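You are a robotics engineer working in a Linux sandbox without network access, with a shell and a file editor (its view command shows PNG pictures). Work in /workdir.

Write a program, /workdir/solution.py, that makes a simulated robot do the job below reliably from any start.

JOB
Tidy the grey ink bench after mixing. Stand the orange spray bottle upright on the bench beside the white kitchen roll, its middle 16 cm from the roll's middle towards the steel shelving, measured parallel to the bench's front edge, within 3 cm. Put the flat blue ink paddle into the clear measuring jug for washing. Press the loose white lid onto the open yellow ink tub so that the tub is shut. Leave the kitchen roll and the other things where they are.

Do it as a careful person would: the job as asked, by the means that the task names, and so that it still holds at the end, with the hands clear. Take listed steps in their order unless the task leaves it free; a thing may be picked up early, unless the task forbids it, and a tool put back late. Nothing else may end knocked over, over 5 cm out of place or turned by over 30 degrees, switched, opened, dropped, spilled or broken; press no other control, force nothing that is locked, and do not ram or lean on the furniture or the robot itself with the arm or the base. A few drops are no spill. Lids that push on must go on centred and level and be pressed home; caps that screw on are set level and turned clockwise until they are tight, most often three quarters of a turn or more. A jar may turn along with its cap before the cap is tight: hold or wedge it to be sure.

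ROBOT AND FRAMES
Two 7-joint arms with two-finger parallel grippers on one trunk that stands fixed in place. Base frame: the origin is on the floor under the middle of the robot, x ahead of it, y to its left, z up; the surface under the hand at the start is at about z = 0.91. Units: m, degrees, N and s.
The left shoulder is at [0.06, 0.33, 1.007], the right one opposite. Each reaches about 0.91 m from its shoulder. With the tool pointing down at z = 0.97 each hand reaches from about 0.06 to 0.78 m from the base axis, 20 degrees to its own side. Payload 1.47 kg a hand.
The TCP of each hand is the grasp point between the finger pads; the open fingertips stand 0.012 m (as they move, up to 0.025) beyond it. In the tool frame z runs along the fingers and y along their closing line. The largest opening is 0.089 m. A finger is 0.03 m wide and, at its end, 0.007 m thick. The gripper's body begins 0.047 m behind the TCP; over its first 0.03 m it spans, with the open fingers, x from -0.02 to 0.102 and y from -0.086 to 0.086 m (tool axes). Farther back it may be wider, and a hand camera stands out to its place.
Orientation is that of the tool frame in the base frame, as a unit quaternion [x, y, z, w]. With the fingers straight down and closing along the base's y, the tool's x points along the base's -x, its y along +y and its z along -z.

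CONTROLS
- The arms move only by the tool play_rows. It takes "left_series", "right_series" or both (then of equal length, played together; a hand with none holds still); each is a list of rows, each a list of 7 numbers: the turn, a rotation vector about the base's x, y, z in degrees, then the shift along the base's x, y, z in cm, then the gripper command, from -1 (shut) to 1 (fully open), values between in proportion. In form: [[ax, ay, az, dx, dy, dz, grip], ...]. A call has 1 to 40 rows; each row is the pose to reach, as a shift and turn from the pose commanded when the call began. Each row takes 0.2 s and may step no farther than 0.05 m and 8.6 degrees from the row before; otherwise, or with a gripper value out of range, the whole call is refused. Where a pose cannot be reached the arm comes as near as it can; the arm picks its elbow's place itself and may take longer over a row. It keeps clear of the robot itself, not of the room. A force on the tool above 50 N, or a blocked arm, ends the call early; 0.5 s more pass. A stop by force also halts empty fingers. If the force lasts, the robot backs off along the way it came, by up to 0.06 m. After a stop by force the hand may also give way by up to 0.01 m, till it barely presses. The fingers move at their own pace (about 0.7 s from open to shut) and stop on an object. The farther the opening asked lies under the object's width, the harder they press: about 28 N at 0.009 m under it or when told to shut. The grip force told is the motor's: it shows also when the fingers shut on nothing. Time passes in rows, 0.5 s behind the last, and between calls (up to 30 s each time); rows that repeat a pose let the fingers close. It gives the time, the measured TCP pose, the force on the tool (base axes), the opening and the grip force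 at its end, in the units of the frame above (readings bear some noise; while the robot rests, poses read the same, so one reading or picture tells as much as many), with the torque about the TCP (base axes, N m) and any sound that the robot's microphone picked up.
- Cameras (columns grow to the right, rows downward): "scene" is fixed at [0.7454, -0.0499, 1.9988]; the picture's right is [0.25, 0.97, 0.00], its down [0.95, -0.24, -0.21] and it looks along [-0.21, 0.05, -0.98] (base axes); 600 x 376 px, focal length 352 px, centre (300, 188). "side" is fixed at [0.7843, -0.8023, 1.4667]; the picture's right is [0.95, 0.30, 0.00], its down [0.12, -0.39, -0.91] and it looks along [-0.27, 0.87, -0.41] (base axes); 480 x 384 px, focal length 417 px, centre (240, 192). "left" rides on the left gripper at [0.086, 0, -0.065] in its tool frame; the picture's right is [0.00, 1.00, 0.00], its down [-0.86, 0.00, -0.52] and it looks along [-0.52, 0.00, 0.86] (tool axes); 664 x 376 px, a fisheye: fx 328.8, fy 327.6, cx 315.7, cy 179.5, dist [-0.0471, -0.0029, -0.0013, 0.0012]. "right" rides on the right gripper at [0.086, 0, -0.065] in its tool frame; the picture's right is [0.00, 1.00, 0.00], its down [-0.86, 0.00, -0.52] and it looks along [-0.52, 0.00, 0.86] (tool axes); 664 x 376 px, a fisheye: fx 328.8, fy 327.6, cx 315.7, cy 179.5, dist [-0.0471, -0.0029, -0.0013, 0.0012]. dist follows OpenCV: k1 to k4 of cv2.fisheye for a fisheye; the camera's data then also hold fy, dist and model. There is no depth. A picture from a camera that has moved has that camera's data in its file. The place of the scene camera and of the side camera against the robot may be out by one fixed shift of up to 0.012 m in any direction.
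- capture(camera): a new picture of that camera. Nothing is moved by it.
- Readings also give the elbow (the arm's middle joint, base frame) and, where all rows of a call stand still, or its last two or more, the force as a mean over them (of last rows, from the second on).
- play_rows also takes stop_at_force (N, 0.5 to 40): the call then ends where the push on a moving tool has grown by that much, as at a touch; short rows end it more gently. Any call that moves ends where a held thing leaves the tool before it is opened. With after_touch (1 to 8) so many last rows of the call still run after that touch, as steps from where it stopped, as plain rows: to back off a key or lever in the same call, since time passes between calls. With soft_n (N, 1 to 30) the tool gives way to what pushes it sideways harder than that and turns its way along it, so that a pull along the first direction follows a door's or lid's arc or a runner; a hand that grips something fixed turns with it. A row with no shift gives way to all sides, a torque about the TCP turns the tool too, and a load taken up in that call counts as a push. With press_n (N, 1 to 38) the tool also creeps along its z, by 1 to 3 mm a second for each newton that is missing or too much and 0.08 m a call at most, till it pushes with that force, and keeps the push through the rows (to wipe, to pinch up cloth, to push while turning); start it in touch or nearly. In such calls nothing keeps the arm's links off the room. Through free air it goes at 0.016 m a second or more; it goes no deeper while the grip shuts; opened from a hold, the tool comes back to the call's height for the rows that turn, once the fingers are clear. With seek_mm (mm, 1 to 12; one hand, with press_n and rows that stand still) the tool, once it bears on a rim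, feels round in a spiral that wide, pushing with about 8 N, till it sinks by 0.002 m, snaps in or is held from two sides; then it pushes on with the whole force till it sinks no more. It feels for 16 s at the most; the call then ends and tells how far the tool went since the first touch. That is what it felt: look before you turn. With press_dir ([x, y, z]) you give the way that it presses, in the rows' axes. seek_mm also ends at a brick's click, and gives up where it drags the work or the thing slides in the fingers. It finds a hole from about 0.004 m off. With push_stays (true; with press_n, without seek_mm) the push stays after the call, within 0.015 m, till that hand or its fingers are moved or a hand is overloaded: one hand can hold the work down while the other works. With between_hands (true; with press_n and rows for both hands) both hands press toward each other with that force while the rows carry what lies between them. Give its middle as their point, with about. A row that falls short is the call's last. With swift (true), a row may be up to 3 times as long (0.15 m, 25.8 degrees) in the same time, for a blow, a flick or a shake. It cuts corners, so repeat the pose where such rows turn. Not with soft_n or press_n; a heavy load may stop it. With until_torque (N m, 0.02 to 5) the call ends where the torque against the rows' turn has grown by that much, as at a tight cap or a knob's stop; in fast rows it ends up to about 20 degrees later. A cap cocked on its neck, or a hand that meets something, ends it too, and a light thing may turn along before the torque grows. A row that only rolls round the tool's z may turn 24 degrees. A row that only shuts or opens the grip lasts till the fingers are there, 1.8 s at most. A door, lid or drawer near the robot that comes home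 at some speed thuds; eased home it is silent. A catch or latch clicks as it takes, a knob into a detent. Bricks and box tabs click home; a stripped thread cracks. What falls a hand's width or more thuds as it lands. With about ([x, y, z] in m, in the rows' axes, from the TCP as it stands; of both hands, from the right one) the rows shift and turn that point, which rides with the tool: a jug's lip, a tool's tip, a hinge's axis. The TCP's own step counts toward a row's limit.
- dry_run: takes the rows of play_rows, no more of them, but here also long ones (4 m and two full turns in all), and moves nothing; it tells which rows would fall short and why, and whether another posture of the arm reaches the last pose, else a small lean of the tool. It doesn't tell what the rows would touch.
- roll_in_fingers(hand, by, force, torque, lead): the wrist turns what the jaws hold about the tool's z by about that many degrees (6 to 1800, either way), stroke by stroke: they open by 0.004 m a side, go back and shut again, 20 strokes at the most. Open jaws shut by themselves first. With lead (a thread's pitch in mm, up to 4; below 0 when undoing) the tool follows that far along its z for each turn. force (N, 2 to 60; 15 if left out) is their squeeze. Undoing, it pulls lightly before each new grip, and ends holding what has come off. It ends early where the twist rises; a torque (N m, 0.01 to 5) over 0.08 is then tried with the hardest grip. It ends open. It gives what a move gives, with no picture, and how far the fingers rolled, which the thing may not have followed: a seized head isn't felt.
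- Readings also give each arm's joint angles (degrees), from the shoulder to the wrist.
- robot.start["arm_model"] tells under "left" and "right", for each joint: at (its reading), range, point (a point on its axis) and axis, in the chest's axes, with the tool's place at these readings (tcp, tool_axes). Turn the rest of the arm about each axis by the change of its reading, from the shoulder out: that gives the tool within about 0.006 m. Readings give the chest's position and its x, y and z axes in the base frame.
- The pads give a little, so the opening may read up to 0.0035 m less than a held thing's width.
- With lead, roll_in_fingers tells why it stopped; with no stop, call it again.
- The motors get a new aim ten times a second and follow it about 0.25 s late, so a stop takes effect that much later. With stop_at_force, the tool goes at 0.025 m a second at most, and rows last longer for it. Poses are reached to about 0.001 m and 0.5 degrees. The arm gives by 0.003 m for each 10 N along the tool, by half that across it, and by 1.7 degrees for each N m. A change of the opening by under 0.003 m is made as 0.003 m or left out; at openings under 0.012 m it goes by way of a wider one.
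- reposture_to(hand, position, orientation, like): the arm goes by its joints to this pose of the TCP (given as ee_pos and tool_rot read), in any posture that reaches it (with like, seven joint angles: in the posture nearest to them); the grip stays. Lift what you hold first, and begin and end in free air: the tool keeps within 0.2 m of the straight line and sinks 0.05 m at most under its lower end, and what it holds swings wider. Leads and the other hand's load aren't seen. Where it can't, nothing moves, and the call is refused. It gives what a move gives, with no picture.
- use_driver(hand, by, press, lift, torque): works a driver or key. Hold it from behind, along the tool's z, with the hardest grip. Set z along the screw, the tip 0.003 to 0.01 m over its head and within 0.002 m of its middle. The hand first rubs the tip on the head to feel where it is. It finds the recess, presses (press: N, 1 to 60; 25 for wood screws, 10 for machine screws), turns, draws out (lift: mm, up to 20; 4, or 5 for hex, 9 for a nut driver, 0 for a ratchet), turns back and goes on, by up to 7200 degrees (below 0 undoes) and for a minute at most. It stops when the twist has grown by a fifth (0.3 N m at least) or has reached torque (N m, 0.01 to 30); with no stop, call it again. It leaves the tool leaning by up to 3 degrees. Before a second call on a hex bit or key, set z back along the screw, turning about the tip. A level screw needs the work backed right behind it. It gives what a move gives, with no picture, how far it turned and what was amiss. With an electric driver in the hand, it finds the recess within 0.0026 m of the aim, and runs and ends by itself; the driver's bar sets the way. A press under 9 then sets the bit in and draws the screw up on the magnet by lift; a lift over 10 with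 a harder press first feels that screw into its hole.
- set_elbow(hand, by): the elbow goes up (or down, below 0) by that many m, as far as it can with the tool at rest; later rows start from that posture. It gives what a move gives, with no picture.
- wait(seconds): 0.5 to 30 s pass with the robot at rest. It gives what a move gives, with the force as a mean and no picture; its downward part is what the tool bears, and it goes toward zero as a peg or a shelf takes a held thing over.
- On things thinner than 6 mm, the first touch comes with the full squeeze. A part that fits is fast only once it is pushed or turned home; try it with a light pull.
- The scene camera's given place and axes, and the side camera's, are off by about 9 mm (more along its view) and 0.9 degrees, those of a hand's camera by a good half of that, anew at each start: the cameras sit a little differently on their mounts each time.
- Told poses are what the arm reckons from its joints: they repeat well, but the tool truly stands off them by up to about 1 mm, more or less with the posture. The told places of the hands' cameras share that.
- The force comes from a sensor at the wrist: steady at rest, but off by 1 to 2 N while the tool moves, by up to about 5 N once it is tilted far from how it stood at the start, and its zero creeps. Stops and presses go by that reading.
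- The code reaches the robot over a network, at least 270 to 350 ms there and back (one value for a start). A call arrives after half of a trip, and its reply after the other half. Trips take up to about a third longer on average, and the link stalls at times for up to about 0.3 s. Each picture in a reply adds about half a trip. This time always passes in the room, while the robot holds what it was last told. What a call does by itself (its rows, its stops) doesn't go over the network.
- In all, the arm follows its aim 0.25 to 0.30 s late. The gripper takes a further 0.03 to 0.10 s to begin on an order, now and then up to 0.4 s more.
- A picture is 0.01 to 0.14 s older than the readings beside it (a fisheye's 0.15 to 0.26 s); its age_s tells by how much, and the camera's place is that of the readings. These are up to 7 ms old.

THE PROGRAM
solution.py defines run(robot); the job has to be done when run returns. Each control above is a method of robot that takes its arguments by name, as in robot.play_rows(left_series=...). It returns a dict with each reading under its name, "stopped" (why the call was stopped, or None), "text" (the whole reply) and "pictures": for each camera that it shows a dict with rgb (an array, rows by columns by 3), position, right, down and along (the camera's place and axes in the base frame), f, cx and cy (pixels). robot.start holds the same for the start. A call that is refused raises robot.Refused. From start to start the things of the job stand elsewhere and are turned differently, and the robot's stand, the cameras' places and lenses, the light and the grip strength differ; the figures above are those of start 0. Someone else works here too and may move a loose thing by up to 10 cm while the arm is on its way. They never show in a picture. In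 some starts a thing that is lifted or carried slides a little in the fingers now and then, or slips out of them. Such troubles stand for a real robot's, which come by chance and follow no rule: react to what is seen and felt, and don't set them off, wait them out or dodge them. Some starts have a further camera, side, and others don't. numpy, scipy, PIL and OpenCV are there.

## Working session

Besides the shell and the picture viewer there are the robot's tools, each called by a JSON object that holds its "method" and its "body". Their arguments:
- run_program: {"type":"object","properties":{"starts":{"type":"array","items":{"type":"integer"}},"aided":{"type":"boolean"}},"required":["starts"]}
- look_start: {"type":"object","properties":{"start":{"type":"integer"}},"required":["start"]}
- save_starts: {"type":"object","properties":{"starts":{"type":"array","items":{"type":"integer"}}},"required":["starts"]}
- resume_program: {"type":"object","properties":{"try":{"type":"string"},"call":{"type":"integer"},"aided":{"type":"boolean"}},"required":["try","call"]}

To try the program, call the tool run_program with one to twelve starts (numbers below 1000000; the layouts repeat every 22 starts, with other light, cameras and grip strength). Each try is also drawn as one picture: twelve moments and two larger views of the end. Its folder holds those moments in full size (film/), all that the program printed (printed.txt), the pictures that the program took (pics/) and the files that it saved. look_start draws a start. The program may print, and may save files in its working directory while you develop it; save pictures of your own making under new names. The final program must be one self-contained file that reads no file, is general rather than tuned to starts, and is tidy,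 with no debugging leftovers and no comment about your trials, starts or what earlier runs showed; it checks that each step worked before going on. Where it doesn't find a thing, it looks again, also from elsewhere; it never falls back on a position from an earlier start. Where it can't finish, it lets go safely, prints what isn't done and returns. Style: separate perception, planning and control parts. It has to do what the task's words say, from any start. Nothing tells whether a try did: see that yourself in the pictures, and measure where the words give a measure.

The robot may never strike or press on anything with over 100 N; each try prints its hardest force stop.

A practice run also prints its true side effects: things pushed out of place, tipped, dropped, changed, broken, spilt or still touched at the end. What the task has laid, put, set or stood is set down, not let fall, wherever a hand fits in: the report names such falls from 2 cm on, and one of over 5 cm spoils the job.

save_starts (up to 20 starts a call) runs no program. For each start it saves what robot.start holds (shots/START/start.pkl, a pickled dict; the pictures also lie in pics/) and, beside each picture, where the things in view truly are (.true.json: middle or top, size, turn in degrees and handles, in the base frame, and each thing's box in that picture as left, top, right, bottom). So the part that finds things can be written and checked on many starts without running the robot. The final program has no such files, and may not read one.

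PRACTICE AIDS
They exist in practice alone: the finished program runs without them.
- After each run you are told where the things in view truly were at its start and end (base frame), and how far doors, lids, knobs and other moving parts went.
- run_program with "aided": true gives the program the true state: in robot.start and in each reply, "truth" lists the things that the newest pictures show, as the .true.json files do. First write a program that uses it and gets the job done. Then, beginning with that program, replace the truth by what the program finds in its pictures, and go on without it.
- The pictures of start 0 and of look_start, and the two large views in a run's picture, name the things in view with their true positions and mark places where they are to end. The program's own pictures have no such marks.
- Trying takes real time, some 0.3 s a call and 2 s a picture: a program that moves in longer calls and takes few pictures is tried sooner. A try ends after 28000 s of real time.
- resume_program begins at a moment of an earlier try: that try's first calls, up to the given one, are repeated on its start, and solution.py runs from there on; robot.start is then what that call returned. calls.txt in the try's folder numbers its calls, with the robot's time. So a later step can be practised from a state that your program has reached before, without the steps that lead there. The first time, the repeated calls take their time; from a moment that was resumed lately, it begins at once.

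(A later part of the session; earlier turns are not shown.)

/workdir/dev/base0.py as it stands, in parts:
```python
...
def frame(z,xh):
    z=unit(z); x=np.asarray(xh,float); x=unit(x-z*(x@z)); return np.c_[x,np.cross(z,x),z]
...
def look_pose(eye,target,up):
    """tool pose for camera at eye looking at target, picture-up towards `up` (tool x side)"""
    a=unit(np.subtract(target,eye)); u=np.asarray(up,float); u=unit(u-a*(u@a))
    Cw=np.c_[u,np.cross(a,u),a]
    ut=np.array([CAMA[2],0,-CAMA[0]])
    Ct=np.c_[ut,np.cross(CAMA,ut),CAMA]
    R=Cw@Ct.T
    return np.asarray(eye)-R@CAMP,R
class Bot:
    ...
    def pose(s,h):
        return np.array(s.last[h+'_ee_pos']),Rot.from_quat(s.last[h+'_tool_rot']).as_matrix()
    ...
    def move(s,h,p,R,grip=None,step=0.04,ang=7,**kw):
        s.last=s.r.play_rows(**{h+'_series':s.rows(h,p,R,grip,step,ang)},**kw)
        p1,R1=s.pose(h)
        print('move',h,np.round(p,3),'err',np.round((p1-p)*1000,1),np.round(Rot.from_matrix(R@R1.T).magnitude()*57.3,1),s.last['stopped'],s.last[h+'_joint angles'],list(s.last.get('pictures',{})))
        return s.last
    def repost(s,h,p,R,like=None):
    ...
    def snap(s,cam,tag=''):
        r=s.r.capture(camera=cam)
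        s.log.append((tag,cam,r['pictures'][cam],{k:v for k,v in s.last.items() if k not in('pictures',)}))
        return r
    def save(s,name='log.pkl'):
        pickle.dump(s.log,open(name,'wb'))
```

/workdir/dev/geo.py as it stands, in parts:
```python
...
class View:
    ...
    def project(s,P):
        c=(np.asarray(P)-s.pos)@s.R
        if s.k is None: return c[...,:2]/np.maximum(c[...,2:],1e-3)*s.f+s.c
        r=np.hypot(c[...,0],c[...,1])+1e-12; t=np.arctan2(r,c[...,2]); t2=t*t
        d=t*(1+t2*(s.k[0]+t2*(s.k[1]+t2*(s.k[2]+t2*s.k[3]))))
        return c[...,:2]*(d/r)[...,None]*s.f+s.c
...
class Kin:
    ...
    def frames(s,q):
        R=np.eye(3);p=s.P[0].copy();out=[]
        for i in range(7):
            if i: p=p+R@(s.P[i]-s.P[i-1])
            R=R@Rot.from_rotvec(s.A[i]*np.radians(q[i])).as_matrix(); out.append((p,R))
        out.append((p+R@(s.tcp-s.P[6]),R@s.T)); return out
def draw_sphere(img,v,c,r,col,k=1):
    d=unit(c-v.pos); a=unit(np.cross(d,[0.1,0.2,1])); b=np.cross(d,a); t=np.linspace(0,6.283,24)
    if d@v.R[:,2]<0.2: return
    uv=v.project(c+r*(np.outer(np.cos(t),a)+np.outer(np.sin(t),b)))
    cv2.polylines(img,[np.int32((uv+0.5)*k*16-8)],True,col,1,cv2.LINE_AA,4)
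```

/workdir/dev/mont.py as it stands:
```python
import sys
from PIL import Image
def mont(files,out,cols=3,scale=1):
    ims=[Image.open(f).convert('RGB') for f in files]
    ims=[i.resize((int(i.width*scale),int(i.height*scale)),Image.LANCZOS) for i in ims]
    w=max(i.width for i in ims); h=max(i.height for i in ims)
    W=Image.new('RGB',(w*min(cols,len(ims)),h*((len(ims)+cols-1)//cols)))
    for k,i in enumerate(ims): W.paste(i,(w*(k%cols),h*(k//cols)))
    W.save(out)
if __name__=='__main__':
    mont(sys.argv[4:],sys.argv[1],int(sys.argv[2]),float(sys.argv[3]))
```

```bash
cd /workdir; cat runs/005_start0/printed.txt
```

```text
want [ -8.9   7.4  -0.7  53.2   0.1 119.4  -9.5]
repost left [0.48 0.4  1.28] err [0.3 0.2 0.3] None [-6.2, 7.6, -4.0, 52.7, 0.7, 119.7, -9.9] 3.7
want [  4.3 -11.4   0.6  75.    0.1 116.5   4.9]
repost right [ 0.4  -0.3   1.28] err [0.2 0.  0.1] None [7.1, -11.4, -1.5, 74.9, -0.5, 116.5, 5.4] 7.6
want [ 81.7 -42.4 -27.6 140.1   0.  -17.5  75.4]
refused it found no way there; nothing moved
want [ -6.9   9.3   3.3 103.8  -9.3 -23.3   8. ]
repost left [0.75 0.35 1.3 ] err [0.2 0.4 0. ] None [64.5, 21.5, -74.7, 88.0, 130.3, 11.3, -109.7] 12.1
want [  6.5  -6.8   0.7  78.3   0.1 108.6   7.2]
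repost left [0.45 0.28 1.24] err [-0.5 -0.4  0.3] None [11.1, -6.9, -3.3, 78.2, -0.3, 108.7, 7.8] 17.3
want [ 87.1 -32.3 -32.1 131.    1.8 -13.   71.8]
refused it found no way there; nothing moved
move left [0.45 0.28 1.24] err [0.  0.2 0.1] 0.2 None [5.5, -6.9, 1.5, 78.3, 0.2, 108.5, 96.9] []
move left [0.45 0.28 1.24] err [ 0.5  0.2 -0.1] 0.2 None [5.6, -6.7, 1.5, 78.1, 0.2, 108.7, 97.0] []
move left [0.45 0.28 1.24] err [-0.5  0.4 -0.2] 0.4 None [5.5, -6.9, 1.5, 78.3, 0.2, 108.6, 97.5] []
move left [0.45 0.28 1.24] err [ 0.  -0.9 -0.1] 0.2 None [10.0, -6.7, -2.2, 78.1, -0.4, 108.7, 7.6] []
move left [0.45 0.28 1.24] err [ 0.4  0.7 -0.1] 0.2 None [14.2, -6.6, -6.2, 77.9, -0.7, 108.9, -82.4] []
move left [0.45 0.28 1.24] err [ 0.2 -0.6  0. ] 0.2 None [14.3, -6.6, -6.1, 77.9, -0.7, 108.9, -82.1] []
want [ -8.9   7.4  -0.7  53.2   0.1 119.4  -9.5]
repost right [ 0.48 -0.4   1.28] err [-0.3  0.   0.4] None [-0.8, 7.5, -10.6, 53.0, 1.5, 119.6, -10.6] 44.4
want [  4.3 -11.4   0.6  74.9   0.1 116.5   4.9]
repost left [0.4  0.3  1.28] err [-0.3  0.1 -0.1] None [6.3, -11.5, -1.0, 74.9, -0.1, 116.5, 5.3] 47.2
want [ 81.7 -42.3 -27.6 140.    0.1 -17.5  75.4]
refused it found no way there; nothing moved
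want [ -7.1   9.3   3.4 103.8  -9.4 -23.3   8.1]
repost right [ 0.75 -0.35  1.3 ] err [ 0.   1.5 -0.2] None [64.6, 21.7, -74.6, 87.8, 129.9, 10.8, -109.3] 52.0
want [  4.3 -11.4   0.6  74.9   0.1 116.5   4.9]
repost left [0.4  0.3  1.28] err [-0.2  0.1  0. ] None [6.3, -11.4, -1.0, 74.9, -0.2, 116.5, 5.2] 54.6
want [  3.5   6.1   0.7  55.   -0.1 119.    4.1]
repost right [ 0.48 -0.3   1.28] err [-0.4 -0.3  0.2] None [6.4, 6.0, -3.0, 55.0, 0.6, 119.0, 4.0] 58.3
pred [ 7.  -6.6 -2.5 83.7 -1.8 82.9  4.4]
move right [ 0.55 -0.3   1.25] err [0.  0.4 0.2] 0.7 None [7.0, -6.5, -2.2, 83.5, -2.4, 83.1, 4.3] []
pred [  8.4  -9.4   1.6 102.9  -8.4  47.3  13.5]
move right [ 0.62 -0.25  1.22] err [ 0.5  0.5 -0.5] 0.1 None [8.2, -9.4, 1.8, 102.9, -8.3, 47.3, 13.5] []
pred [  6.    0.3   5.9 103.9 -32.9  19.3  37.4]
move right [ 0.7  -0.2   1.22] err [ 0.  -0.3 -0.2] 0.4 None [6.2, 0.2, 5.7, 103.9, -32.4, 19.5, 37.3] []
pred [  9.3   9.9  -2.7  94.4 -82.5   6.3  84.6]
move right [ 0.75 -0.2   1.22] err [ 0.1 -0.1  0.3] 0.2 None [9.3, 9.9, -2.7, 94.3, -83.8, 6.4, 85.8] []
pred [   9.9   15.6    0.    86.5 -140.2   15.6  141.3]
move right [ 0.78 -0.2   1.22] err [ 0.  -0.7  0.8] 0.2 None [8.6, 15.6, 1.4, 86.4, -140.7, 15.5, 141.2] []
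pred [  21.7   24.1    3.4   78.3 -116.    27.9  117.4]
move right [ 0.78 -0.05  1.22] err [ 0.   0.7 -0.6] 0.2 None [20.5, 24.2, 5.1, 78.4, -116.4, 28.3, 117.0] []
pred [ 12.6  29.3  19.5  64.3 -52.1  40.   51.5]
move right [ 0.78 -0.05  1.22] err [-0.4 -0.3  0.5] 0.3 None [12.1, 29.4, 20.6, 64.0, -52.8, 40.7, 51.6] []
pred [  6.9  11.2  31.4  73.4 -24.2  73.1  38.7]
move right [ 0.6  -0.05  1.22] err [-0.1  0.6 -0.8] 0.4 None [8.3, 10.8, 29.6, 74.0, -23.7, 72.4, 38.4] []
pred [-11.    6.3  17.7  54.9  -2.2 119.    5.6]
move right [ 0.48 -0.3   1.28] err [ 0.1 -1.1  0.3] 0.4 None [-10.0, 6.3, 16.2, 54.8, -1.7, 119.1, 5.7] []
```

```bash
cd /workdir; cat > dev/ov.py <<'E'
import sys; sys.path.insert(0,'/workdir/dev')
from geo import *
# link-frame spheres (frames aligned with base axes at zero pose, origin at joint point)
S={0:[(0,0,-0.2,0.06),(0,0,-0.1,0.055),(0,0,0,0.06)],
   1:[(0,0.09,0,0.055),(0,0.09,0.08,0.055),(0,0,0.12,0.055),(0,0,0.2,0.055)],
   2:[(0,0,-0.07,0.05),(0.0525,0,0,0.055)],
   3:[(0,-0.07,0,0.05),(-0.04,-0.07,0.07,0.05),(-0.0775,0,0.1,0.045),(-0.0775,0,0.17,0.045)],
   4:[(0,0,-0.12,0.045),(0,0.06,0,0.04)],
   5:[(0,0,0,0.04),(-0.076,0,0,0.04),(-0.076,0,0.06,0.04)],
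   7:[(0,0,0,0.005),(0.086,0,-0.065,0.02),(0,0,-0.1,0.045),(0,0,-0.15,0.04)]}
cols=[(255,0,0),(0,255,0),(0,128,255),(255,255,0),(255,0,255),(0,255,255),None,(255,128,0)]
def ov(pic,st,K,k=2):
    v=View(pic); img=cv2.resize(v.rgb,None,fx=k,fy=k,interpolation=cv2.INTER_CUBIC)
    for h in K:
        F=K[h].frames(st[h+'_joint angles'])
        for i,L in S.items():
            for s in L: draw_sphere(img,v,F[i][0]+F[i][1]@s[:3],s[3],cols[i],k)
    return img
if __name__=='__main__':
    out=[]
    for s,c in ((4,'side'),(14,'side'),(19,'side'),(1,'side')):
        d=pickle.load(open(f'shots/{s}/start.pkl','rb'))
        K={h:Kin(d['arm_model'][h],np.array(d['chest position'])) for h in('left','right')}
        out.append(ov(d['pictures'][c],d,K))
    cv2.imwrite('dev/a.png',np.vstack([np.hstack(out[:2]),np.hstack(out[2:])])[...,::-1])
E
python3 dev/ov.py
```

```text
(no output)
```

View /workdir/dev/a.png

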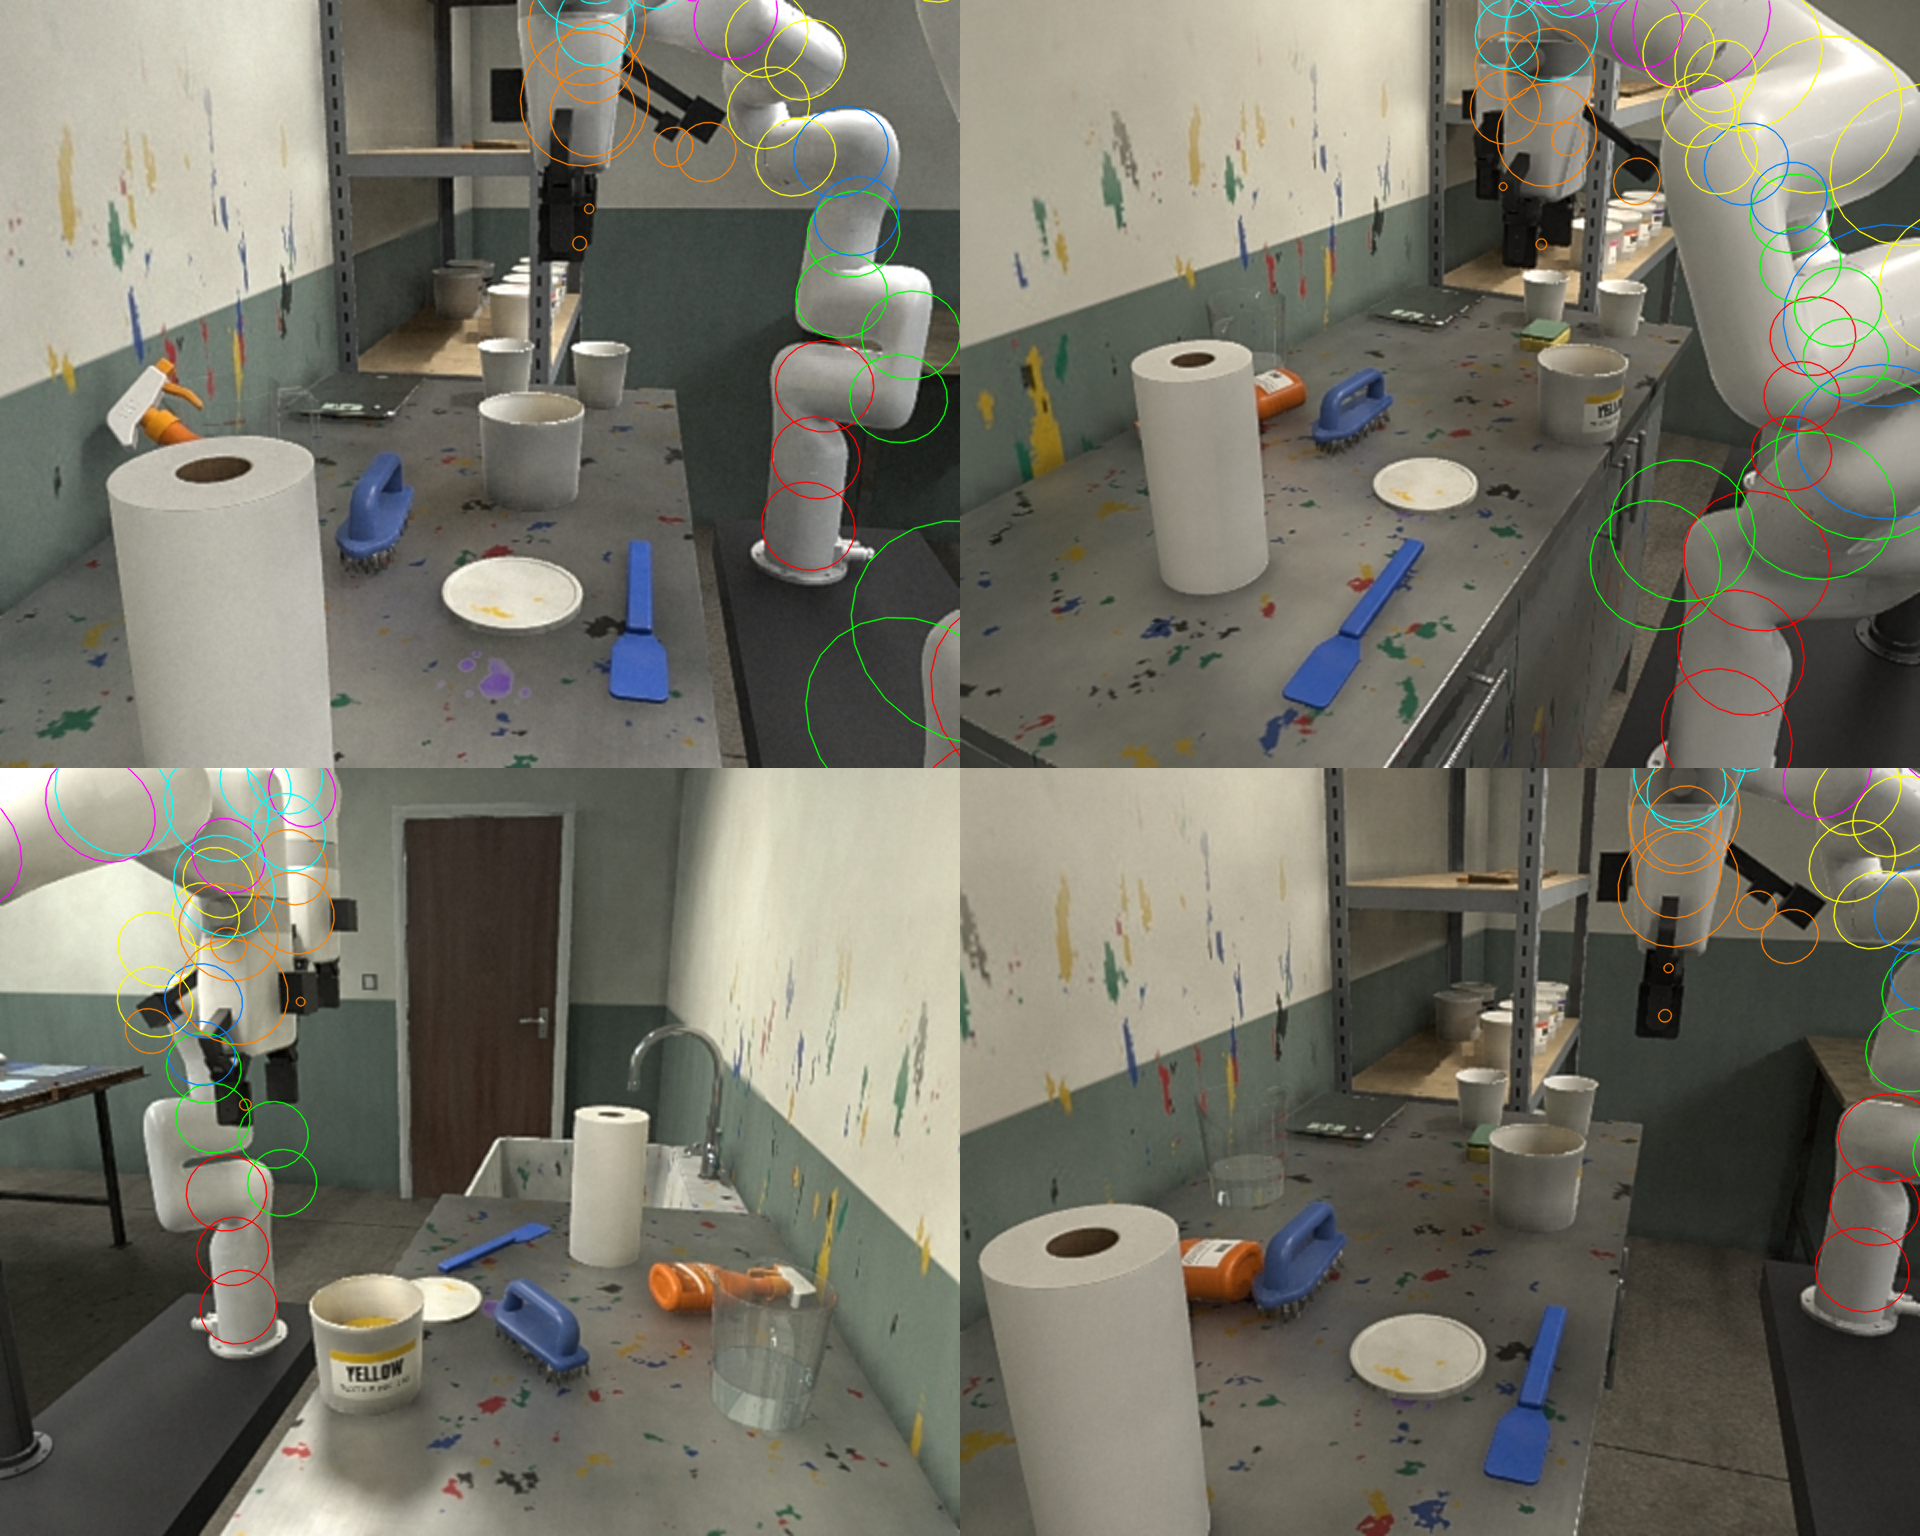

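```bash
cd /workdir; cat > dev/e4.py <<'E'
def run(robot):
    np.set_printoptions(precision=4,suppress=True,linewidth=170)
    b=Bot(robot); d=robot.start
    D=frame([0,0,-1],[1,0,0])
    b.repost('left',[0.48,0.40,1.28],D,like=[-9,7,0,53,0,119,-9])
    b.repost('right',[0.40,-0.30,1.28],D,like=[4,-11,0,75,0,116,5])
    b.move('right',*look_pose([0.50,-0.10,1.36],[0.50,0.30,1.38],[1,0,0]))
    b.snap('right','arm')
    b.move('left',[0.70,0.35,1.25],frame([1,0,-0.7],[0,0,1]))
    b.snap('right','arm');b.snap('scene');b.snap('side')
    b.move('left',[0.50,0.22,1.24],D)
    b.move('right',*look_pose([0.50,-0.08,1.33],[0.50,0.22,1.33],[1,0,0]))
    b.snap('right','side')
    for x,g in (([0,1,0],1),([0,1,0],0),([0,1,0],-1),([1,0,0],-1),([0,-1,0],-1),([0,-1,0],1)):
        b.move('left',[0.50,0.22,1.24],frame([0,0,-1],x),grip=g)
        b.last=robot.wait(seconds=0.6)
        b.snap('right',str((x,g)))
    b.move('left',[0.50,0.22,1.24],D)
    b.move('right',[0.40,-0.30,1.28],D)
    # fingertip reach against opening, by touch
    b.move('left',[0.47,0.22,0.96],D)
    for g in (1,0.5,0,-0.5,-1):
        b.move('left',[0.47,0.22,0.945],D,grip=g); b.last=robot.wait(seconds=0.8)
        r=b.move('left',[0.47,0.22,0.91],D,step=0.002,stop_at_force=3)
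        print('TOUCH',g,r['left_gripper_width'],r['left_ee_pos'],r['left_force'],r['stopped'])
        r=b.last=robot.wait(seconds=0.8); print(r['left_ee_pos'],r['left_force'])
        b.move('left',[0.47,0.22,0.945],D)
    print(r['text'])
    b.save()
E
cat dev/base0.py dev/kin1.py dev/e4.py > solution.py
```

```text
(no output)
```

{"method": "run_program", "body": {"starts": [0], "aided": true}}

```text
start 0: the program ran to its end; ended at 100 s after 57 calls; force stops 0; side effects: none; picture: runs/006_start0/film.png
truly, at the start (base frame, m): small spray bottle middle [0.826, -0.002, 0.932], turned 105.0 degrees; ink bench worktop top [0.638, 0.05, 0.91], turned -90.0 degrees; blue ink paddle middle [0.363, 0.08, 0.916], turned 90.0 degrees; measuring jug middle [0.717, -0.242, 0.982], turned 179.0 degrees; yellow ink tub middle [0.391, -0.145, 0.964], turned -159.0 degrees; yellow ink tub lid middle [0.478, 0.07, 0.915], turned 90.0 degrees; sponge middle [0.55, -0.37, 0.926]; scrubbing brush middle [0.637, -0.014, 0.952], turned 89.0 degrees; mixing cup middle [0.45, -0.5, 0.955], turned 90.0 degrees; kitchen roll middle [0.652, 0.391, 1.025], turned 90.0 degrees
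truly, at the end (base frame, m): small spray bottle middle [0.826, -0.002, 0.932], turned 105.0 degrees; ink bench worktop top [0.638, 0.05, 0.91], turned -90.0 degrees; blue ink paddle middle [0.363, 0.08, 0.916], turned 90.0 degrees; measuring jug middle [0.717, -0.242, 0.982], turned 179.0 degrees; yellow ink tub middle [0.391, -0.145, 0.964], turned -159.0 degrees; yellow ink tub lid middle [0.478, 0.07, 0.915], turned 90.0 degrees; kitchen roll middle [0.652, 0.391, 1.025], turned 90.0 degrees; top ink bench drawer middle [0.576, 0.438, 0.788], slid to 0.0 (shut 0.0, open 0.475); scrubbing brush middle [0.637, -0.014, 0.952], turned 89.0 degrees; second ink bench drawer middle [0.576, 0.438, 0.642], slid to 0.0 (shut 0.0, open 0.475); mixing cup middle [0.45, -0.5, 0.955], turned 90.0 degrees; sponge middle [0.55, -0.37, 0.926]; mixing cup middle [0.6, -0.5, 0.955], turned 90.0 degrees
truly, parts that move: top ink bench drawer slides from 0 (shut) to 475 (open) mm: 0 at the start, 0 to 0 on the way, 0 at the end; second ink bench drawer slides from 0 (shut) to 475 (open) mm: 0 at the start, 0 to 0 on the way, 0 at the end
n the tool changed by as much as was asked; the commanded pose now lies on the row's line, as far along as the tool got
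[0.4707, 0.2197, 0.934] [0.1, -0.1, 0.3]
move left [0.47  0.22  0.945] err [0.1 0.  0.2] 0.5 None [2.3, -7.2, 12.3, 128.3, 1.8, 58.8, 14.0] []
move left [0.47  0.22  0.945] err [0.1 0.  0. ] 0.3 None [2.3, -7.1, 12.3, 128.3, 1.8, 58.8, 13.5] []
move left [0.47 0.22 0.91] err [-0.4 -0.2 25.6] 0.3 stopped in row 7 (left hand): the force on the tool changed by as much as was asked; the commanded pose now lies on the row's line, as far along as the tool got [2.4, -6.5, 12.3, 129.4, 1.7, 57.2, 13.6] []
TOUCH -0.5 0.0216 [0.4696, 0.2198, 0.9356] [-0.1, 0.0, 0.5] stopped in row 7 (left hand): the force on the tool changed by as much as was asked; the commanded pose now lies on the row's line, as far along as the tool got
[0.4697, 0.2198, 0.9356] [-0.1, -0.3, 0.3]
move left [0.47  0.22  0.945] err [-0.4  1.   0.1] 0.4 None [2.3, -7.6, 12.2, 129.0, 1.9, 58.2, 13.3] []
move left [0.47  0.22  0.945] err [ 0.9 -0.6 -0.2] 0.3 None [2.4, -7.0, 12.4, 128.2, 1.5, 58.8, 13.8] []
move left [0.47 0.22 0.91] err [ 0.1 -0.6 24.6] 0.3 stopped in row 7 (left hand): the force on the tool changed by as much as was asked; the commanded pose now lies on the row's line, as far along as the tool got [2.4, -6.4, 12.4, 129.3, 1.4, 57.1, 13.9] []
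TOUCH -1 0.0 [0.4701, 0.2194, 0.9346] [0.2, -0.2, 0.6] stopped in row 7 (left hand): the force on the tool changed by as much as was asked; the commanded pose now lies on the row's line, as far along as the tool got
[0.4701, 0.2194, 0.9346] [-0.3, -0.3, 0.3]
move left [0.47  0.22  0.945] err [0.3 0.6 0.3] 0.3 None [2.4, -7.2, 12.2, 128.3, 1.6, 58.8, 13.6] []
time_s: 98.4
left_ee_pos: [0.4701, 0.2194, 0.9346]
left_tool_rot: [1.0, -0.001, -0.001, -0.002]
left_force: [-0.3, -0.3, 0.3]
left_mean force: [-0.06, -0.19, 0.41]
left_ft_torque: [0.04, -0.03, 0.0]
left_gripper_width: 0.0
left_finger_force: 22.3
left_joint angles: [2.4, -6.3, 12.4, 129.3, 1.4, 57.1, 13.9]
left_elbow: [0.0779, 0.318, 1.304]
right_ee_pos: [0.4002, -0.2996, 1.2806]
right_tool_rot: [1.0, 0.0, -0.001, 0.0]
right_force: [0.2, 0.0, -0.2]
right_mean force: [0.17, 0.09, -0.16]
right_ft_torque: [0.0, 0.04, -0.01]
right_gripper_width: 0.0887
right_finger_force: 0.0
right_joint angles: [5.6, -11.2, -0.4, 74.6, -0.1, 116.7, 5.2]
right_elbow: [0.0541, -0.3309, 1.3051]
chest position: [-0.0, 0.0001, 1.0071]
chest axes: [[1.0, 0.0, 0.0], [0.0, 1.0, 0.0], [0.0, 0.0, 1.0]]
```

```bash
cd /workdir; head -22 runs/006_start0/printed.txt; grep -A1 TOUCH runs/006_start0/printed.txt; cat > dev/t.py <<'E'
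import sys; sys.path.insert(0,'/workdir/dev')
from geo import *
L=pickle.load(open('runs/006_start0/log.pkl','rb'))
d=pickle.load(open('shots/0/start.pkl','rb'))
K={h:Kin(d['arm_model'][h],np.array(d['chest position'])) for h in('left','right')}
outs=[]
for tag,cam,pic,st in L[4:]:
    v=View(pic); p=np.array(st['left_ee_pos']); R=Rot.from_quat(st['left_tool_rot']).as_matrix()
    ax=R[:,0] if abs(R[0,0])>0.7 else R[:,1]
    s=np.arange(-0.12,0.12,0.0005); z=np.arange(-0.32,0.04,0.0005)
    P=p+s[None,:,None]*ax+z[:,None,None]*R[:,2]
    uv=v.project(P).astype(np.float32); im=cv2.remap(v.rgb,uv[...,0],uv[...,1],cv2.INTER_CUBIC)
    im=(255*(im/255.)**0.6).astype(np.uint8)
    for a in np.arange(-0.12,0.121,0.02):
        x=int(round((a+0.12)/0.0005)); im[::4,min(x,479)]=(255,0,0) if abs(a)>1e-6 else (0,255,0)
    for a in np.arange(-0.32,0.04,0.02):
        y=int(round((a+0.32)/0.0005)); im[y,::4]=(255,0,0) if abs(a)>1e-6 else (0,255,0); cv2.putText(im,f'{a:.2f}',(0,y),0,0.4,(255,255,0))
    outs.append(im)
cv2.imwrite('dev/a.png',np.hstack([outs[0],outs[1],outs[2],outs[3]])[...,::-1])
cv2.imwrite('dev/b.png',np.hstack([outs[4],outs[5],outs[6]])[...,::-1])
E
python3 dev/t.py
```

```text
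repost left [0.48 0.4  1.28] err [-0.1  0.2  0.1] None [-4.9, 7.3, -5.8, 53.3, 1.2, 119.3, -10.1] 3.6
repost right [ 0.4  -0.3   1.28] err [0.4 0.  0.2] None [6.0, -11.5, -0.8, 75.0, -0.1, 116.3, 5.2] 7.5
move right [0.46  0.    1.365] err [-0.3 -0.4  0.3] 0.4 None [17.8, -27.4, 12.6, 117.7, 101.8, 30.1, -4.1] []
move left [0.7  0.35 1.25] err [-0.6  0.   0.2] 0.4 None [-0.6, -1.5, -1.4, 99.3, 3.2, 27.6, -3.9] []
move left [0.5  0.22 1.24] err [ 0.4  0.3 -0.1] 0.5 None [7.3, 6.1, 7.9, 63.2, -1.2, 110.3, 15.0] []
move right [0.46 0.02 1.33] err [ 0.2  0.4 -0.9] 0.2 None [18.2, -25.8, 15.7, 119.5, 105.7, 27.0, -10.0] []
move left [0.5  0.22 1.24] err [ 0.2 -0.9 -0.2] 0.1 None [11.0, 6.4, 3.5, 62.8, -0.4, 110.7, 104.3] []
move left [0.5  0.22 1.24] err [-0.5  0.8  0. ] 0.2 None [10.9, 6.1, 3.5, 63.1, -0.3, 110.6, 104.0] []
move left [0.5  0.22 1.24] err [ 0.3 -0.4 -0.4] 0.5 None [11.0, 7.1, 3.5, 61.8, -0.4, 111.5, 104.6] []
move left [0.5  0.22 1.24] err [ 0.1  0.1 -0.1] 0.2 None [7.3, 6.7, 7.8, 62.4, -1.1, 111.1, 14.7] []
move left [0.5  0.22 1.24] err [ 0.3 -0.1  0.1] 0.4 None [3.4, 7.1, 12.3, 61.8, -1.4, 111.5, -74.9] []
move left [0.5  0.22 1.24] err [-0.3  1.2  0.3] 0.3 None [3.2, 6.5, 12.1, 62.7, -1.3, 111.0, -75.0] []
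move left [0.5  0.22 1.24] err [ 0.1 -0.3 -0.4] 0.2 None [7.4, 6.8, 7.7, 62.3, -0.9, 111.2, 14.7] []
move right [ 0.4  -0.3   1.28] err [-0.1 -0.3  0.4] 0.2 None [5.6, -11.3, -0.4, 74.7, -0.1, 116.7, 5.2] []
move left [0.47 0.22 0.96] err [-0.2  0.2 -0.2] 0.2 None [2.1, -8.2, 12.4, 126.9, 2.0, 61.2, 13.3] []
move left [0.47  0.22  0.945] err [ 0.3 -0.3  0.2] 0.2 None [2.2, -7.1, 12.4, 128.3, 1.8, 58.8, 13.4] []
move left [0.47 0.22 0.91] err [ 0.4 -0.5 12.5] 0.2 stopped in row 14 (left hand): the force on the tool changed by as much as was asked; the commanded pose now lies on the row's line, as far along as the tool got [2.2, -5.5, 12.6, 130.6, 1.5, 54.8, 13.8] []
TOUCH 1 0.0887 [0.4704, 0.2195, 0.9225] [-0.3, 0.4, 1.1] stopped in row 14 (left hand): the force on the tool changed by as much as was asked; the commanded pose now lies on the row's line, as far along as the tool got
[0.4705, 0.2195, 0.9225] [0.0, 0.0, 0.3]
move left [0.47  0.22  0.945] err [-1.   1.   0.4] 0.7 None [2.2, -7.8, 12.3, 129.1, 2.0, 58.2, 13.7] []
move left [0.47  0.22  0.945] err [ 1.  -0.6 -0.5] 0.2 None [2.3, -6.9, 12.4, 128.2, 1.8, 58.7, 13.5] []
move left [0.47 0.22 0.91] err [ 0.5 -0.9 19.9] 0.3 stopped in row 10 (left hand): the force on the tool changed by as much as was asked; the commanded pose now lies on the row's line, as far along as the tool got [2.3, -5.9, 12.5, 129.8, 1.6, 56.2, 13.7] []
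TOUCH 1 0.0887 [0.4704, 0.2195, 0.9225] [-0.3, 0.4, 1.1] stopped in row 14 (left hand): the force on the tool changed by as much as was asked; the commanded pose now lies on the row's line, as far along as the tool got
[0.4705, 0.2195, 0.9225] [0.0, 0.0, 0.3]
--
TOUCH 0.5 0.0668 [0.4705, 0.2191, 0.9299] [0.0, 0.1, 0.8] stopped in row 10 (left hand): the force on the tool changed by as much as was asked; the commanded pose now lies on the row's line, as far along as the tool got
[0.4706, 0.2191, 0.9299] [-0.2, -0.1, 0.2]
--
TOUCH 0 0.0449 [0.4705, 0.2198, 0.9339] [0.2, 0.0, 0.3] stopped in row 9 (left hand): the force on the tool changed by as much as was asked; the commanded pose now lies on the row's line, as far along as the tool got
[0.4707, 0.2197, 0.934] [0.1, -0.1, 0.3]
--
TOUCH -0.5 0.0216 [0.4696, 0.2198, 0.9356] [-0.1, 0.0, 0.5] stopped in row 7 (left hand): the force on the tool changed by as much as was asked; the commanded pose now lies on the row's line, as far along as the tool got
[0.4697, 0.2198, 0.9356] [-0.1, -0.3, 0.3]
--
TOUCH -1 0.0 [0.4701, 0.2194, 0.9346] [0.2, -0.2, 0.6] stopped in row 7 (left hand): the force on the tool changed by as much as was asked; the commanded pose now lies on the row's line, as far along as the tool got
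[0.4701, 0.2194, 0.9346] [-0.3, -0.3, 0.3]
```

View /workdir/dev/a.png

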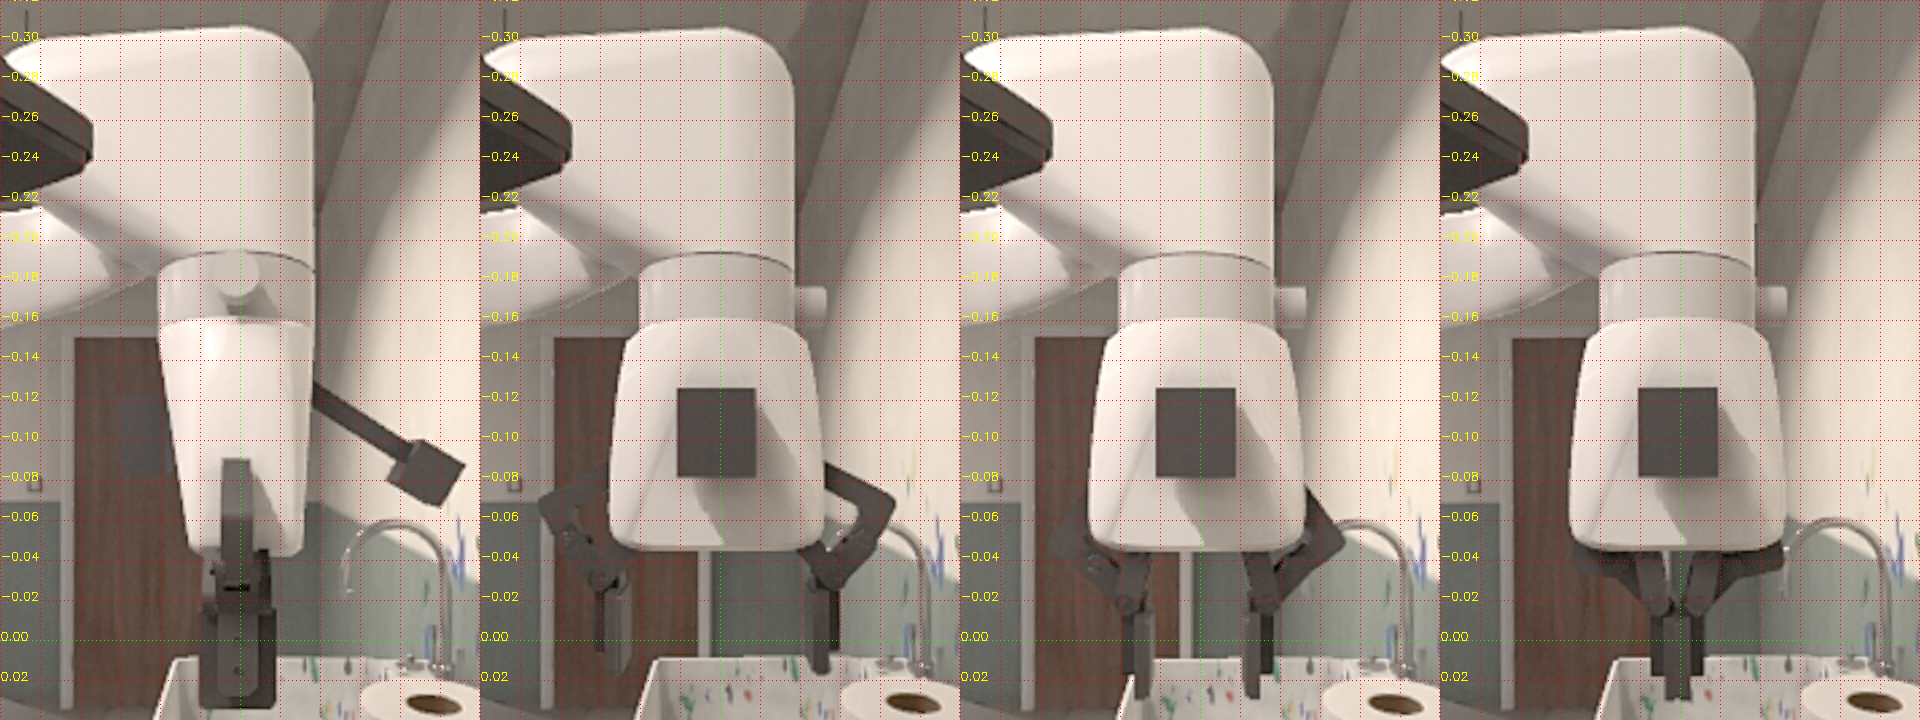

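```bash
cd /workdir; cat >> dev/base0.py <<'E'
def both(b,PL,RL,PR,RR,step=0.04,n=None,**kw):
    n=n or max(len(b.rows('left',PL,RL,step=step)),len(b.rows('right',PR,RR,step=step)))
    r=b.last=b.r.play_rows(left_series=b.rows('left',PL,RL,n=n),right_series=b.rows('right',PR,RR,n=n),**kw)
    show(r); return r
def show(r):
    print('  t',r['time_s'],'L',r['left_ee_pos'],r['left_force'],'R',r['right_ee_pos'],r['right_force'],r['stopped'],{k:v for k,v in r.items() if not k.startswith(('left_','right_','chest','left j','right j')) and k not in('text','truth','pictures','stopped','time_s')})
def tr(b,name,cam='side'):
    r=b.snap(cam)
    for t in r['truth']:
        if t['name']==name: print('   TRUE',name,t['centre'],t['yaw'],t['tilt'],t['foot_top_z']); return t
E
cat > dev/e5.py <<'E'
def run(robot):
    np.set_printoptions(precision=4,suppress=True,linewidth=170)
    b=Bot(robot); d=robot.start
    T={t['name']:np.array(t.get('centre',[0,0,0])) for t in d['truth']}
    D=frame([0,0,-1],[1,0,0])
    b.repost('left',[0.40,0.30,1.25],D,like=[4,-11,0,75,0,116,5])
    b.repost('right',[0.40,-0.30,1.25],D,like=[4,-11,0,75,0,116,5])
    L=T['yellow ink tub lid'].copy(); U=T['yellow ink tub'].copy()
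    a=np.radians(100); u=np.array([np.cos(a),np.sin(a),0])
    RL=frame([0,0,-1],u); RR=frame([0,0,-1],-u)
    b.grip={'left':0,'right':0}
    def at(c,z,r,**kw):
        c=np.r_[c[:2],z]; return both(b,c+r*u,RL,c-r*u,RR,**kw)
    at(L,1.10,0.09); b.snap('left'); b.snap('right')
    at(L,0.95,0.086); at(L,0.9352,0.086,step=0.004)
    b.snap('left'); b.snap('right')
    def carry(dp,n,**kw):
        pl,_=b.pose('left'); pr,_=b.pose('right')
        rows=[[0,0,0,*map(float,np.array(dp)*100*k/n),0] for k in range(1,n+1)]
        r=b.last=robot.play_rows(left_series=rows,right_series=rows,between_hands=True,press_n=6,about=list(map(float,(pl-pr)/2+[0,0,-0.02])),**kw)
        show(r); print('   gap',np.linalg.norm(b.pose('left')[0]-b.pose('right')[0])); return r
    r=carry([0,0,0],8); print(r['text'])
    tr(b,'yellow ink tub lid'); b.snap('left')
    carry([0,0,0.125],10); tr(b,'yellow ink tub lid'); b.snap('left')
    c=(b.pose('left')[0]+b.pose('right')[0])/2
    carry([U[0]-c[0],U[1]-c[1],0],14); tr(b,'yellow ink tub lid'); b.snap('left'); b.snap('right')
    b.last=robot.wait(seconds=1); show(b.last)
    b.save()
E
cat dev/base0.py dev/kin1.py dev/e5.py > solution.py
```

```text
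(no output)
```

{"method": "run_program", "body": {"starts": [0], "aided": true}}

```text
start 0: the program ran to its end; ended at 32 s after 20 calls; force stops 0; side effects: none; picture: runs/007_start0/film.png
truly, at the start (base frame, m): small spray bottle middle [0.826, -0.002, 0.932], turned 105.0 degrees; ink bench worktop top [0.638, 0.05, 0.91], turned -90.0 degrees; blue ink paddle middle [0.363, 0.08, 0.916], turned 90.0 degrees; measuring jug middle [0.717, -0.242, 0.982], turned 179.0 degrees; yellow ink tub middle [0.391, -0.145, 0.964], turned -159.0 degrees; yellow ink tub lid middle [0.478, 0.07, 0.915], turned 90.0 degrees; sponge middle [0.55, -0.37, 0.926]; scrubbing brush middle [0.637, -0.014, 0.952], turned 89.0 degrees; mixing cup middle [0.45, -0.5, 0.955], turned 90.0 degrees; kitchen roll middle [0.652, 0.391, 1.025], turned 90.0 degrees
truly, at the end (base frame, m): small spray bottle middle [0.826, -0.002, 0.932], turned 105.0 degrees; ink bench worktop top [0.638, 0.05, 0.91], turned -90.0 degrees; blue ink paddle middle [0.363, 0.08, 0.916], turned 90.0 degrees; measuring jug middle [0.717, -0.242, 0.982], turned 179.0 degrees; yellow ink tub middle [0.391, -0.145, 0.964], turned -159.0 degrees; yellow ink tub lid middle [0.453, 0.001, 0.915], turned 89.0 degrees; sponge middle [0.55, -0.37, 0.926]; scrubbing brush middle [0.637, -0.014, 0.952], turned 89.0 degrees; mixing cup middle [0.45, -0.5, 0.955], turned 90.0 degrees; mixing cup middle [0.6, -0.5, 0.955], turned 90.0 degrees; kitchen scale tare button middle [0.775, -0.364, 0.929], slid to -0.0 (shut 0.0, open 0.002)
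truly, parts that move: top ink bench drawer slides from 0 (shut) to 475 (open) mm: 0 at the start, 0 to 0 on the way, 0 at the end; small spray bottle trigger turns from 0 (shut) to 20 (open) degrees: -0 at the start, -0 to -0 on the way, -0 at the end; kitchen scale tare button slides from 0 (shut) to 2 (open) mm: -0 at the start, -0 to -0 on the way, -0 at the end
repost left [0.4  0.3  1.25] err [-0.1  0.5 -0.4] None [5.7, -15.6, -0.4, 85.0, -0.3, 110.6, 5.3] 3.9
repost right [ 0.4  -0.3   1.25] err [0.3 0.2 0.4] None [5.0, -15.4, 0.1, 84.7, -0.1, 110.8, 5.2] 7.7
  t 11.8 L [0.4624, 0.1579, 1.1007] [0.2, -0.2, -0.1] R [0.4932, -0.0188, 1.0988] [0.3, 0.1, -0.3] None {}
  t 14.6 L [0.4623, 0.1547, 0.9498] [-0.1, 0.1, 0.2] R [0.4932, -0.0147, 0.9512] [0.0, 0.1, 0.4] None {}
  t 16.6 L [0.4637, 0.1547, 0.9347] [0.0, -0.2, 0.2] R [0.4929, -0.0144, 0.935] [0.1, 0.1, 0.1] None {}
  t 20.1 L [0.4662, 0.1432, 0.9355] [-1.7, 6.3, 1.5] R [0.4929, -0.0041, 0.9353] [1.7, -5.7, 0.9] None {}
   gap 0.1497004342011071
time_s: 20.1
left_ee_pos: [0.4662, 0.1432, 0.9355]
left_tool_rot: [0.643, 0.766, 0.002, -0.003]
left_force: [-1.7, 6.3, 1.5]
left_mean force: [-0.94, 3.01, 0.83]
left_ft_torque: [0.13, 0.08, -0.08]
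left_gripper_width: 0.0449
left_finger_force: 0.9
left_joint angles: [1.5, -2.2, 23.1, 124.6, 0.7, 57.7, 124.2]
left_elbow: [0.096, 0.3078, 1.3022]
right_ee_pos: [0.4929, -0.0041, 0.9353]
right_tool_rot: [0.767, -0.642, 0.004, 0.001]
right_force: [1.7, -5.7, 0.9]
right_mean force: [0.91, -2.98, 0.42]
right_ft_torque: [-0.13, 0.0, -0.02]
right_gripper_width: 0.0444
right_finger_force: 0.0
right_joint angles: [17.8, 16.3, 21.6, 103.0, -7.2, 62.1, 121.9]
right_elbow: [0.1772, -0.2719, 1.2751]
left joints allow a turn about the tool's z of: [300.0, -50.0]
right joints allow a turn about the tool's z of: [50.0, -330.0]
chest position: [-0.0, 0.0001, 1.0071]
chest axes: [[1.0, 0.0, 0.0], [0.0, 1.0, 0.0], [0.0, 0.0, 1.0]]
   TRUE yellow ink tub lid [0.479, 0.07, 0.915] 91.0 0 [0.91, 0.919]
  t 24.1 L [0.4656, 0.1436, 1.0591] [-2.0, 4.8, -0.1] R [0.4922, -0.0038, 1.0595] [2.0, -4.7, -0.1] None {}
   gap 0.1497814407728808
   TRUE yellow ink tub lid [0.479, 0.07, 1.039] 90.0 0 [1.034, 1.044]
  t 28.9 L [0.3811, -0.0913, 1.0603] [0.2, 1.1, 0.4] R [0.3997, -0.1992, 1.0602] [-0.4, -1.4, -0.1] None {'heard': 'thud'}
   gap 0.10949146085426022
   TRUE yellow ink tub lid [0.453, 0.001, 0.915] 89.0 0 [0.91, 0.92]
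  t 32.2 L [0.3809, -0.0911, 1.0602] [-0.8, 2.4, 0.3] R [0.399, -0.1985, 1.0603] [0.9, -2.1, -0.2] None {}
```

```bash
cd /workdir; cat runs/007_start0/printed.txt | cut -c1-400; cat runs/007_start0/calls.txt | tail -3; cd runs/007_start0/pics; python3 /workdir/dev/mont.py /workdir/dev/a.png 3 1 $(ls *.png | grep -v ^000 | tail -9)
```

```text
repost left [0.4  0.3  1.25] err [-0.1  0.5 -0.4] None [5.7, -15.6, -0.4, 85.0, -0.3, 110.6, 5.3] 3.9
repost right [ 0.4  -0.3   1.25] err [0.3 0.2 0.4] None [5.0, -15.4, 0.1, 84.7, -0.1, 110.8, 5.2] 7.7
  t 11.8 L [0.4624, 0.1579, 1.1007] [0.2, -0.2, -0.1] R [0.4932, -0.0188, 1.0988] [0.3, 0.1, -0.3] None {}
  t 14.6 L [0.4623, 0.1547, 0.9498] [-0.1, 0.1, 0.2] R [0.4932, -0.0147, 0.9512] [0.0, 0.1, 0.4] None {}
  t 16.6 L [0.4637, 0.1547, 0.9347] [0.0, -0.2, 0.2] R [0.4929, -0.0144, 0.935] [0.1, 0.1, 0.1] None {}
  t 20.1 L [0.4662, 0.1432, 0.9355] [-1.7, 6.3, 1.5] R [0.4929, -0.0041, 0.9353] [1.7, -5.7, 0.9] None {}
   gap 0.1497004342011071
time_s: 20.1
left_ee_pos: [0.4662, 0.1432, 0.9355]
left_tool_rot: [0.643, 0.766, 0.002, -0.003]
left_force: [-1.7, 6.3, 1.5]
left_mean force: [-0.94, 3.01, 0.83]
left_ft_torque: [0.13, 0.08, -0.08]
left_gripper_width: 0.0449
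left_finger_force: 0.9
left_joint angles: [1.5, -2.2, 23.1, 124.6, 0.7, 57.7, 124.2]
left_elbow: [0.096, 0.3078, 1.3022]
right_ee_pos: [0.4929, -0.0041, 0.9353]
right_tool_rot: [0.767, -0.642, 0.004, 0.001]
right_force: [1.7, -5.7, 0.9]
right_mean force: [0.91, -2.98, 0.42]
right_ft_torque: [-0.13, 0.0, -0.02]
right_gripper_width: 0.0444
right_finger_force: 0.0
right_joint angles: [17.8, 16.3, 21.6, 103.0, -7.2, 62.1, 121.9]
right_elbow: [0.1772, -0.2719, 1.2751]
left joints allow a turn about the tool's z of: [300.0, -50.0]
right joints allow a turn about the tool's z of: [50.0, -330.0]
chest position: [-0.0, 0.0001, 1.0071]
chest axes: [[1.0, 0.0, 0.0], [0.0, 1.0, 0.0], [0.0, 0.0, 1.0]]
   TRUE yellow ink tub lid [0.479, 0.07, 0.915] 91.0 0 [0.91, 0.919]
  t 24.1 L [0.4656, 0.1436, 1.0591] [-2.0, 4.8, -0.1] R [0.4922, -0.0038, 1.0595] [2.0, -4.7, -0.1] None {}
   gap 0.1497814407728808
   TRUE yellow ink tub lid [0.479, 0.07, 1.039] 90.0 0 [1.034, 1.044]
  t 28.9 L [0.3811, -0.0913, 1.0603] [0.2, 1.1, 0.4] R [0.3997, -0.1992, 1.0602] [-0.4, -1.4, -0.1] None {'heard': 'thud'}
   gap 0.10949146085426022
   TRUE yellow ink tub lid [0.453, 0.001, 0.915] 89.0 0 [0.91, 0.92]
  t 32.2 L [0.3809, -0.0911, 1.0602] [-0.8, 2.4, 0.3] R [0.399, -0.1985, 1.0603] [0.9, -2.1, -0.2] None {}
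18 29.7 s capture
19 30.2 s capture
20 32.2 s wait
```

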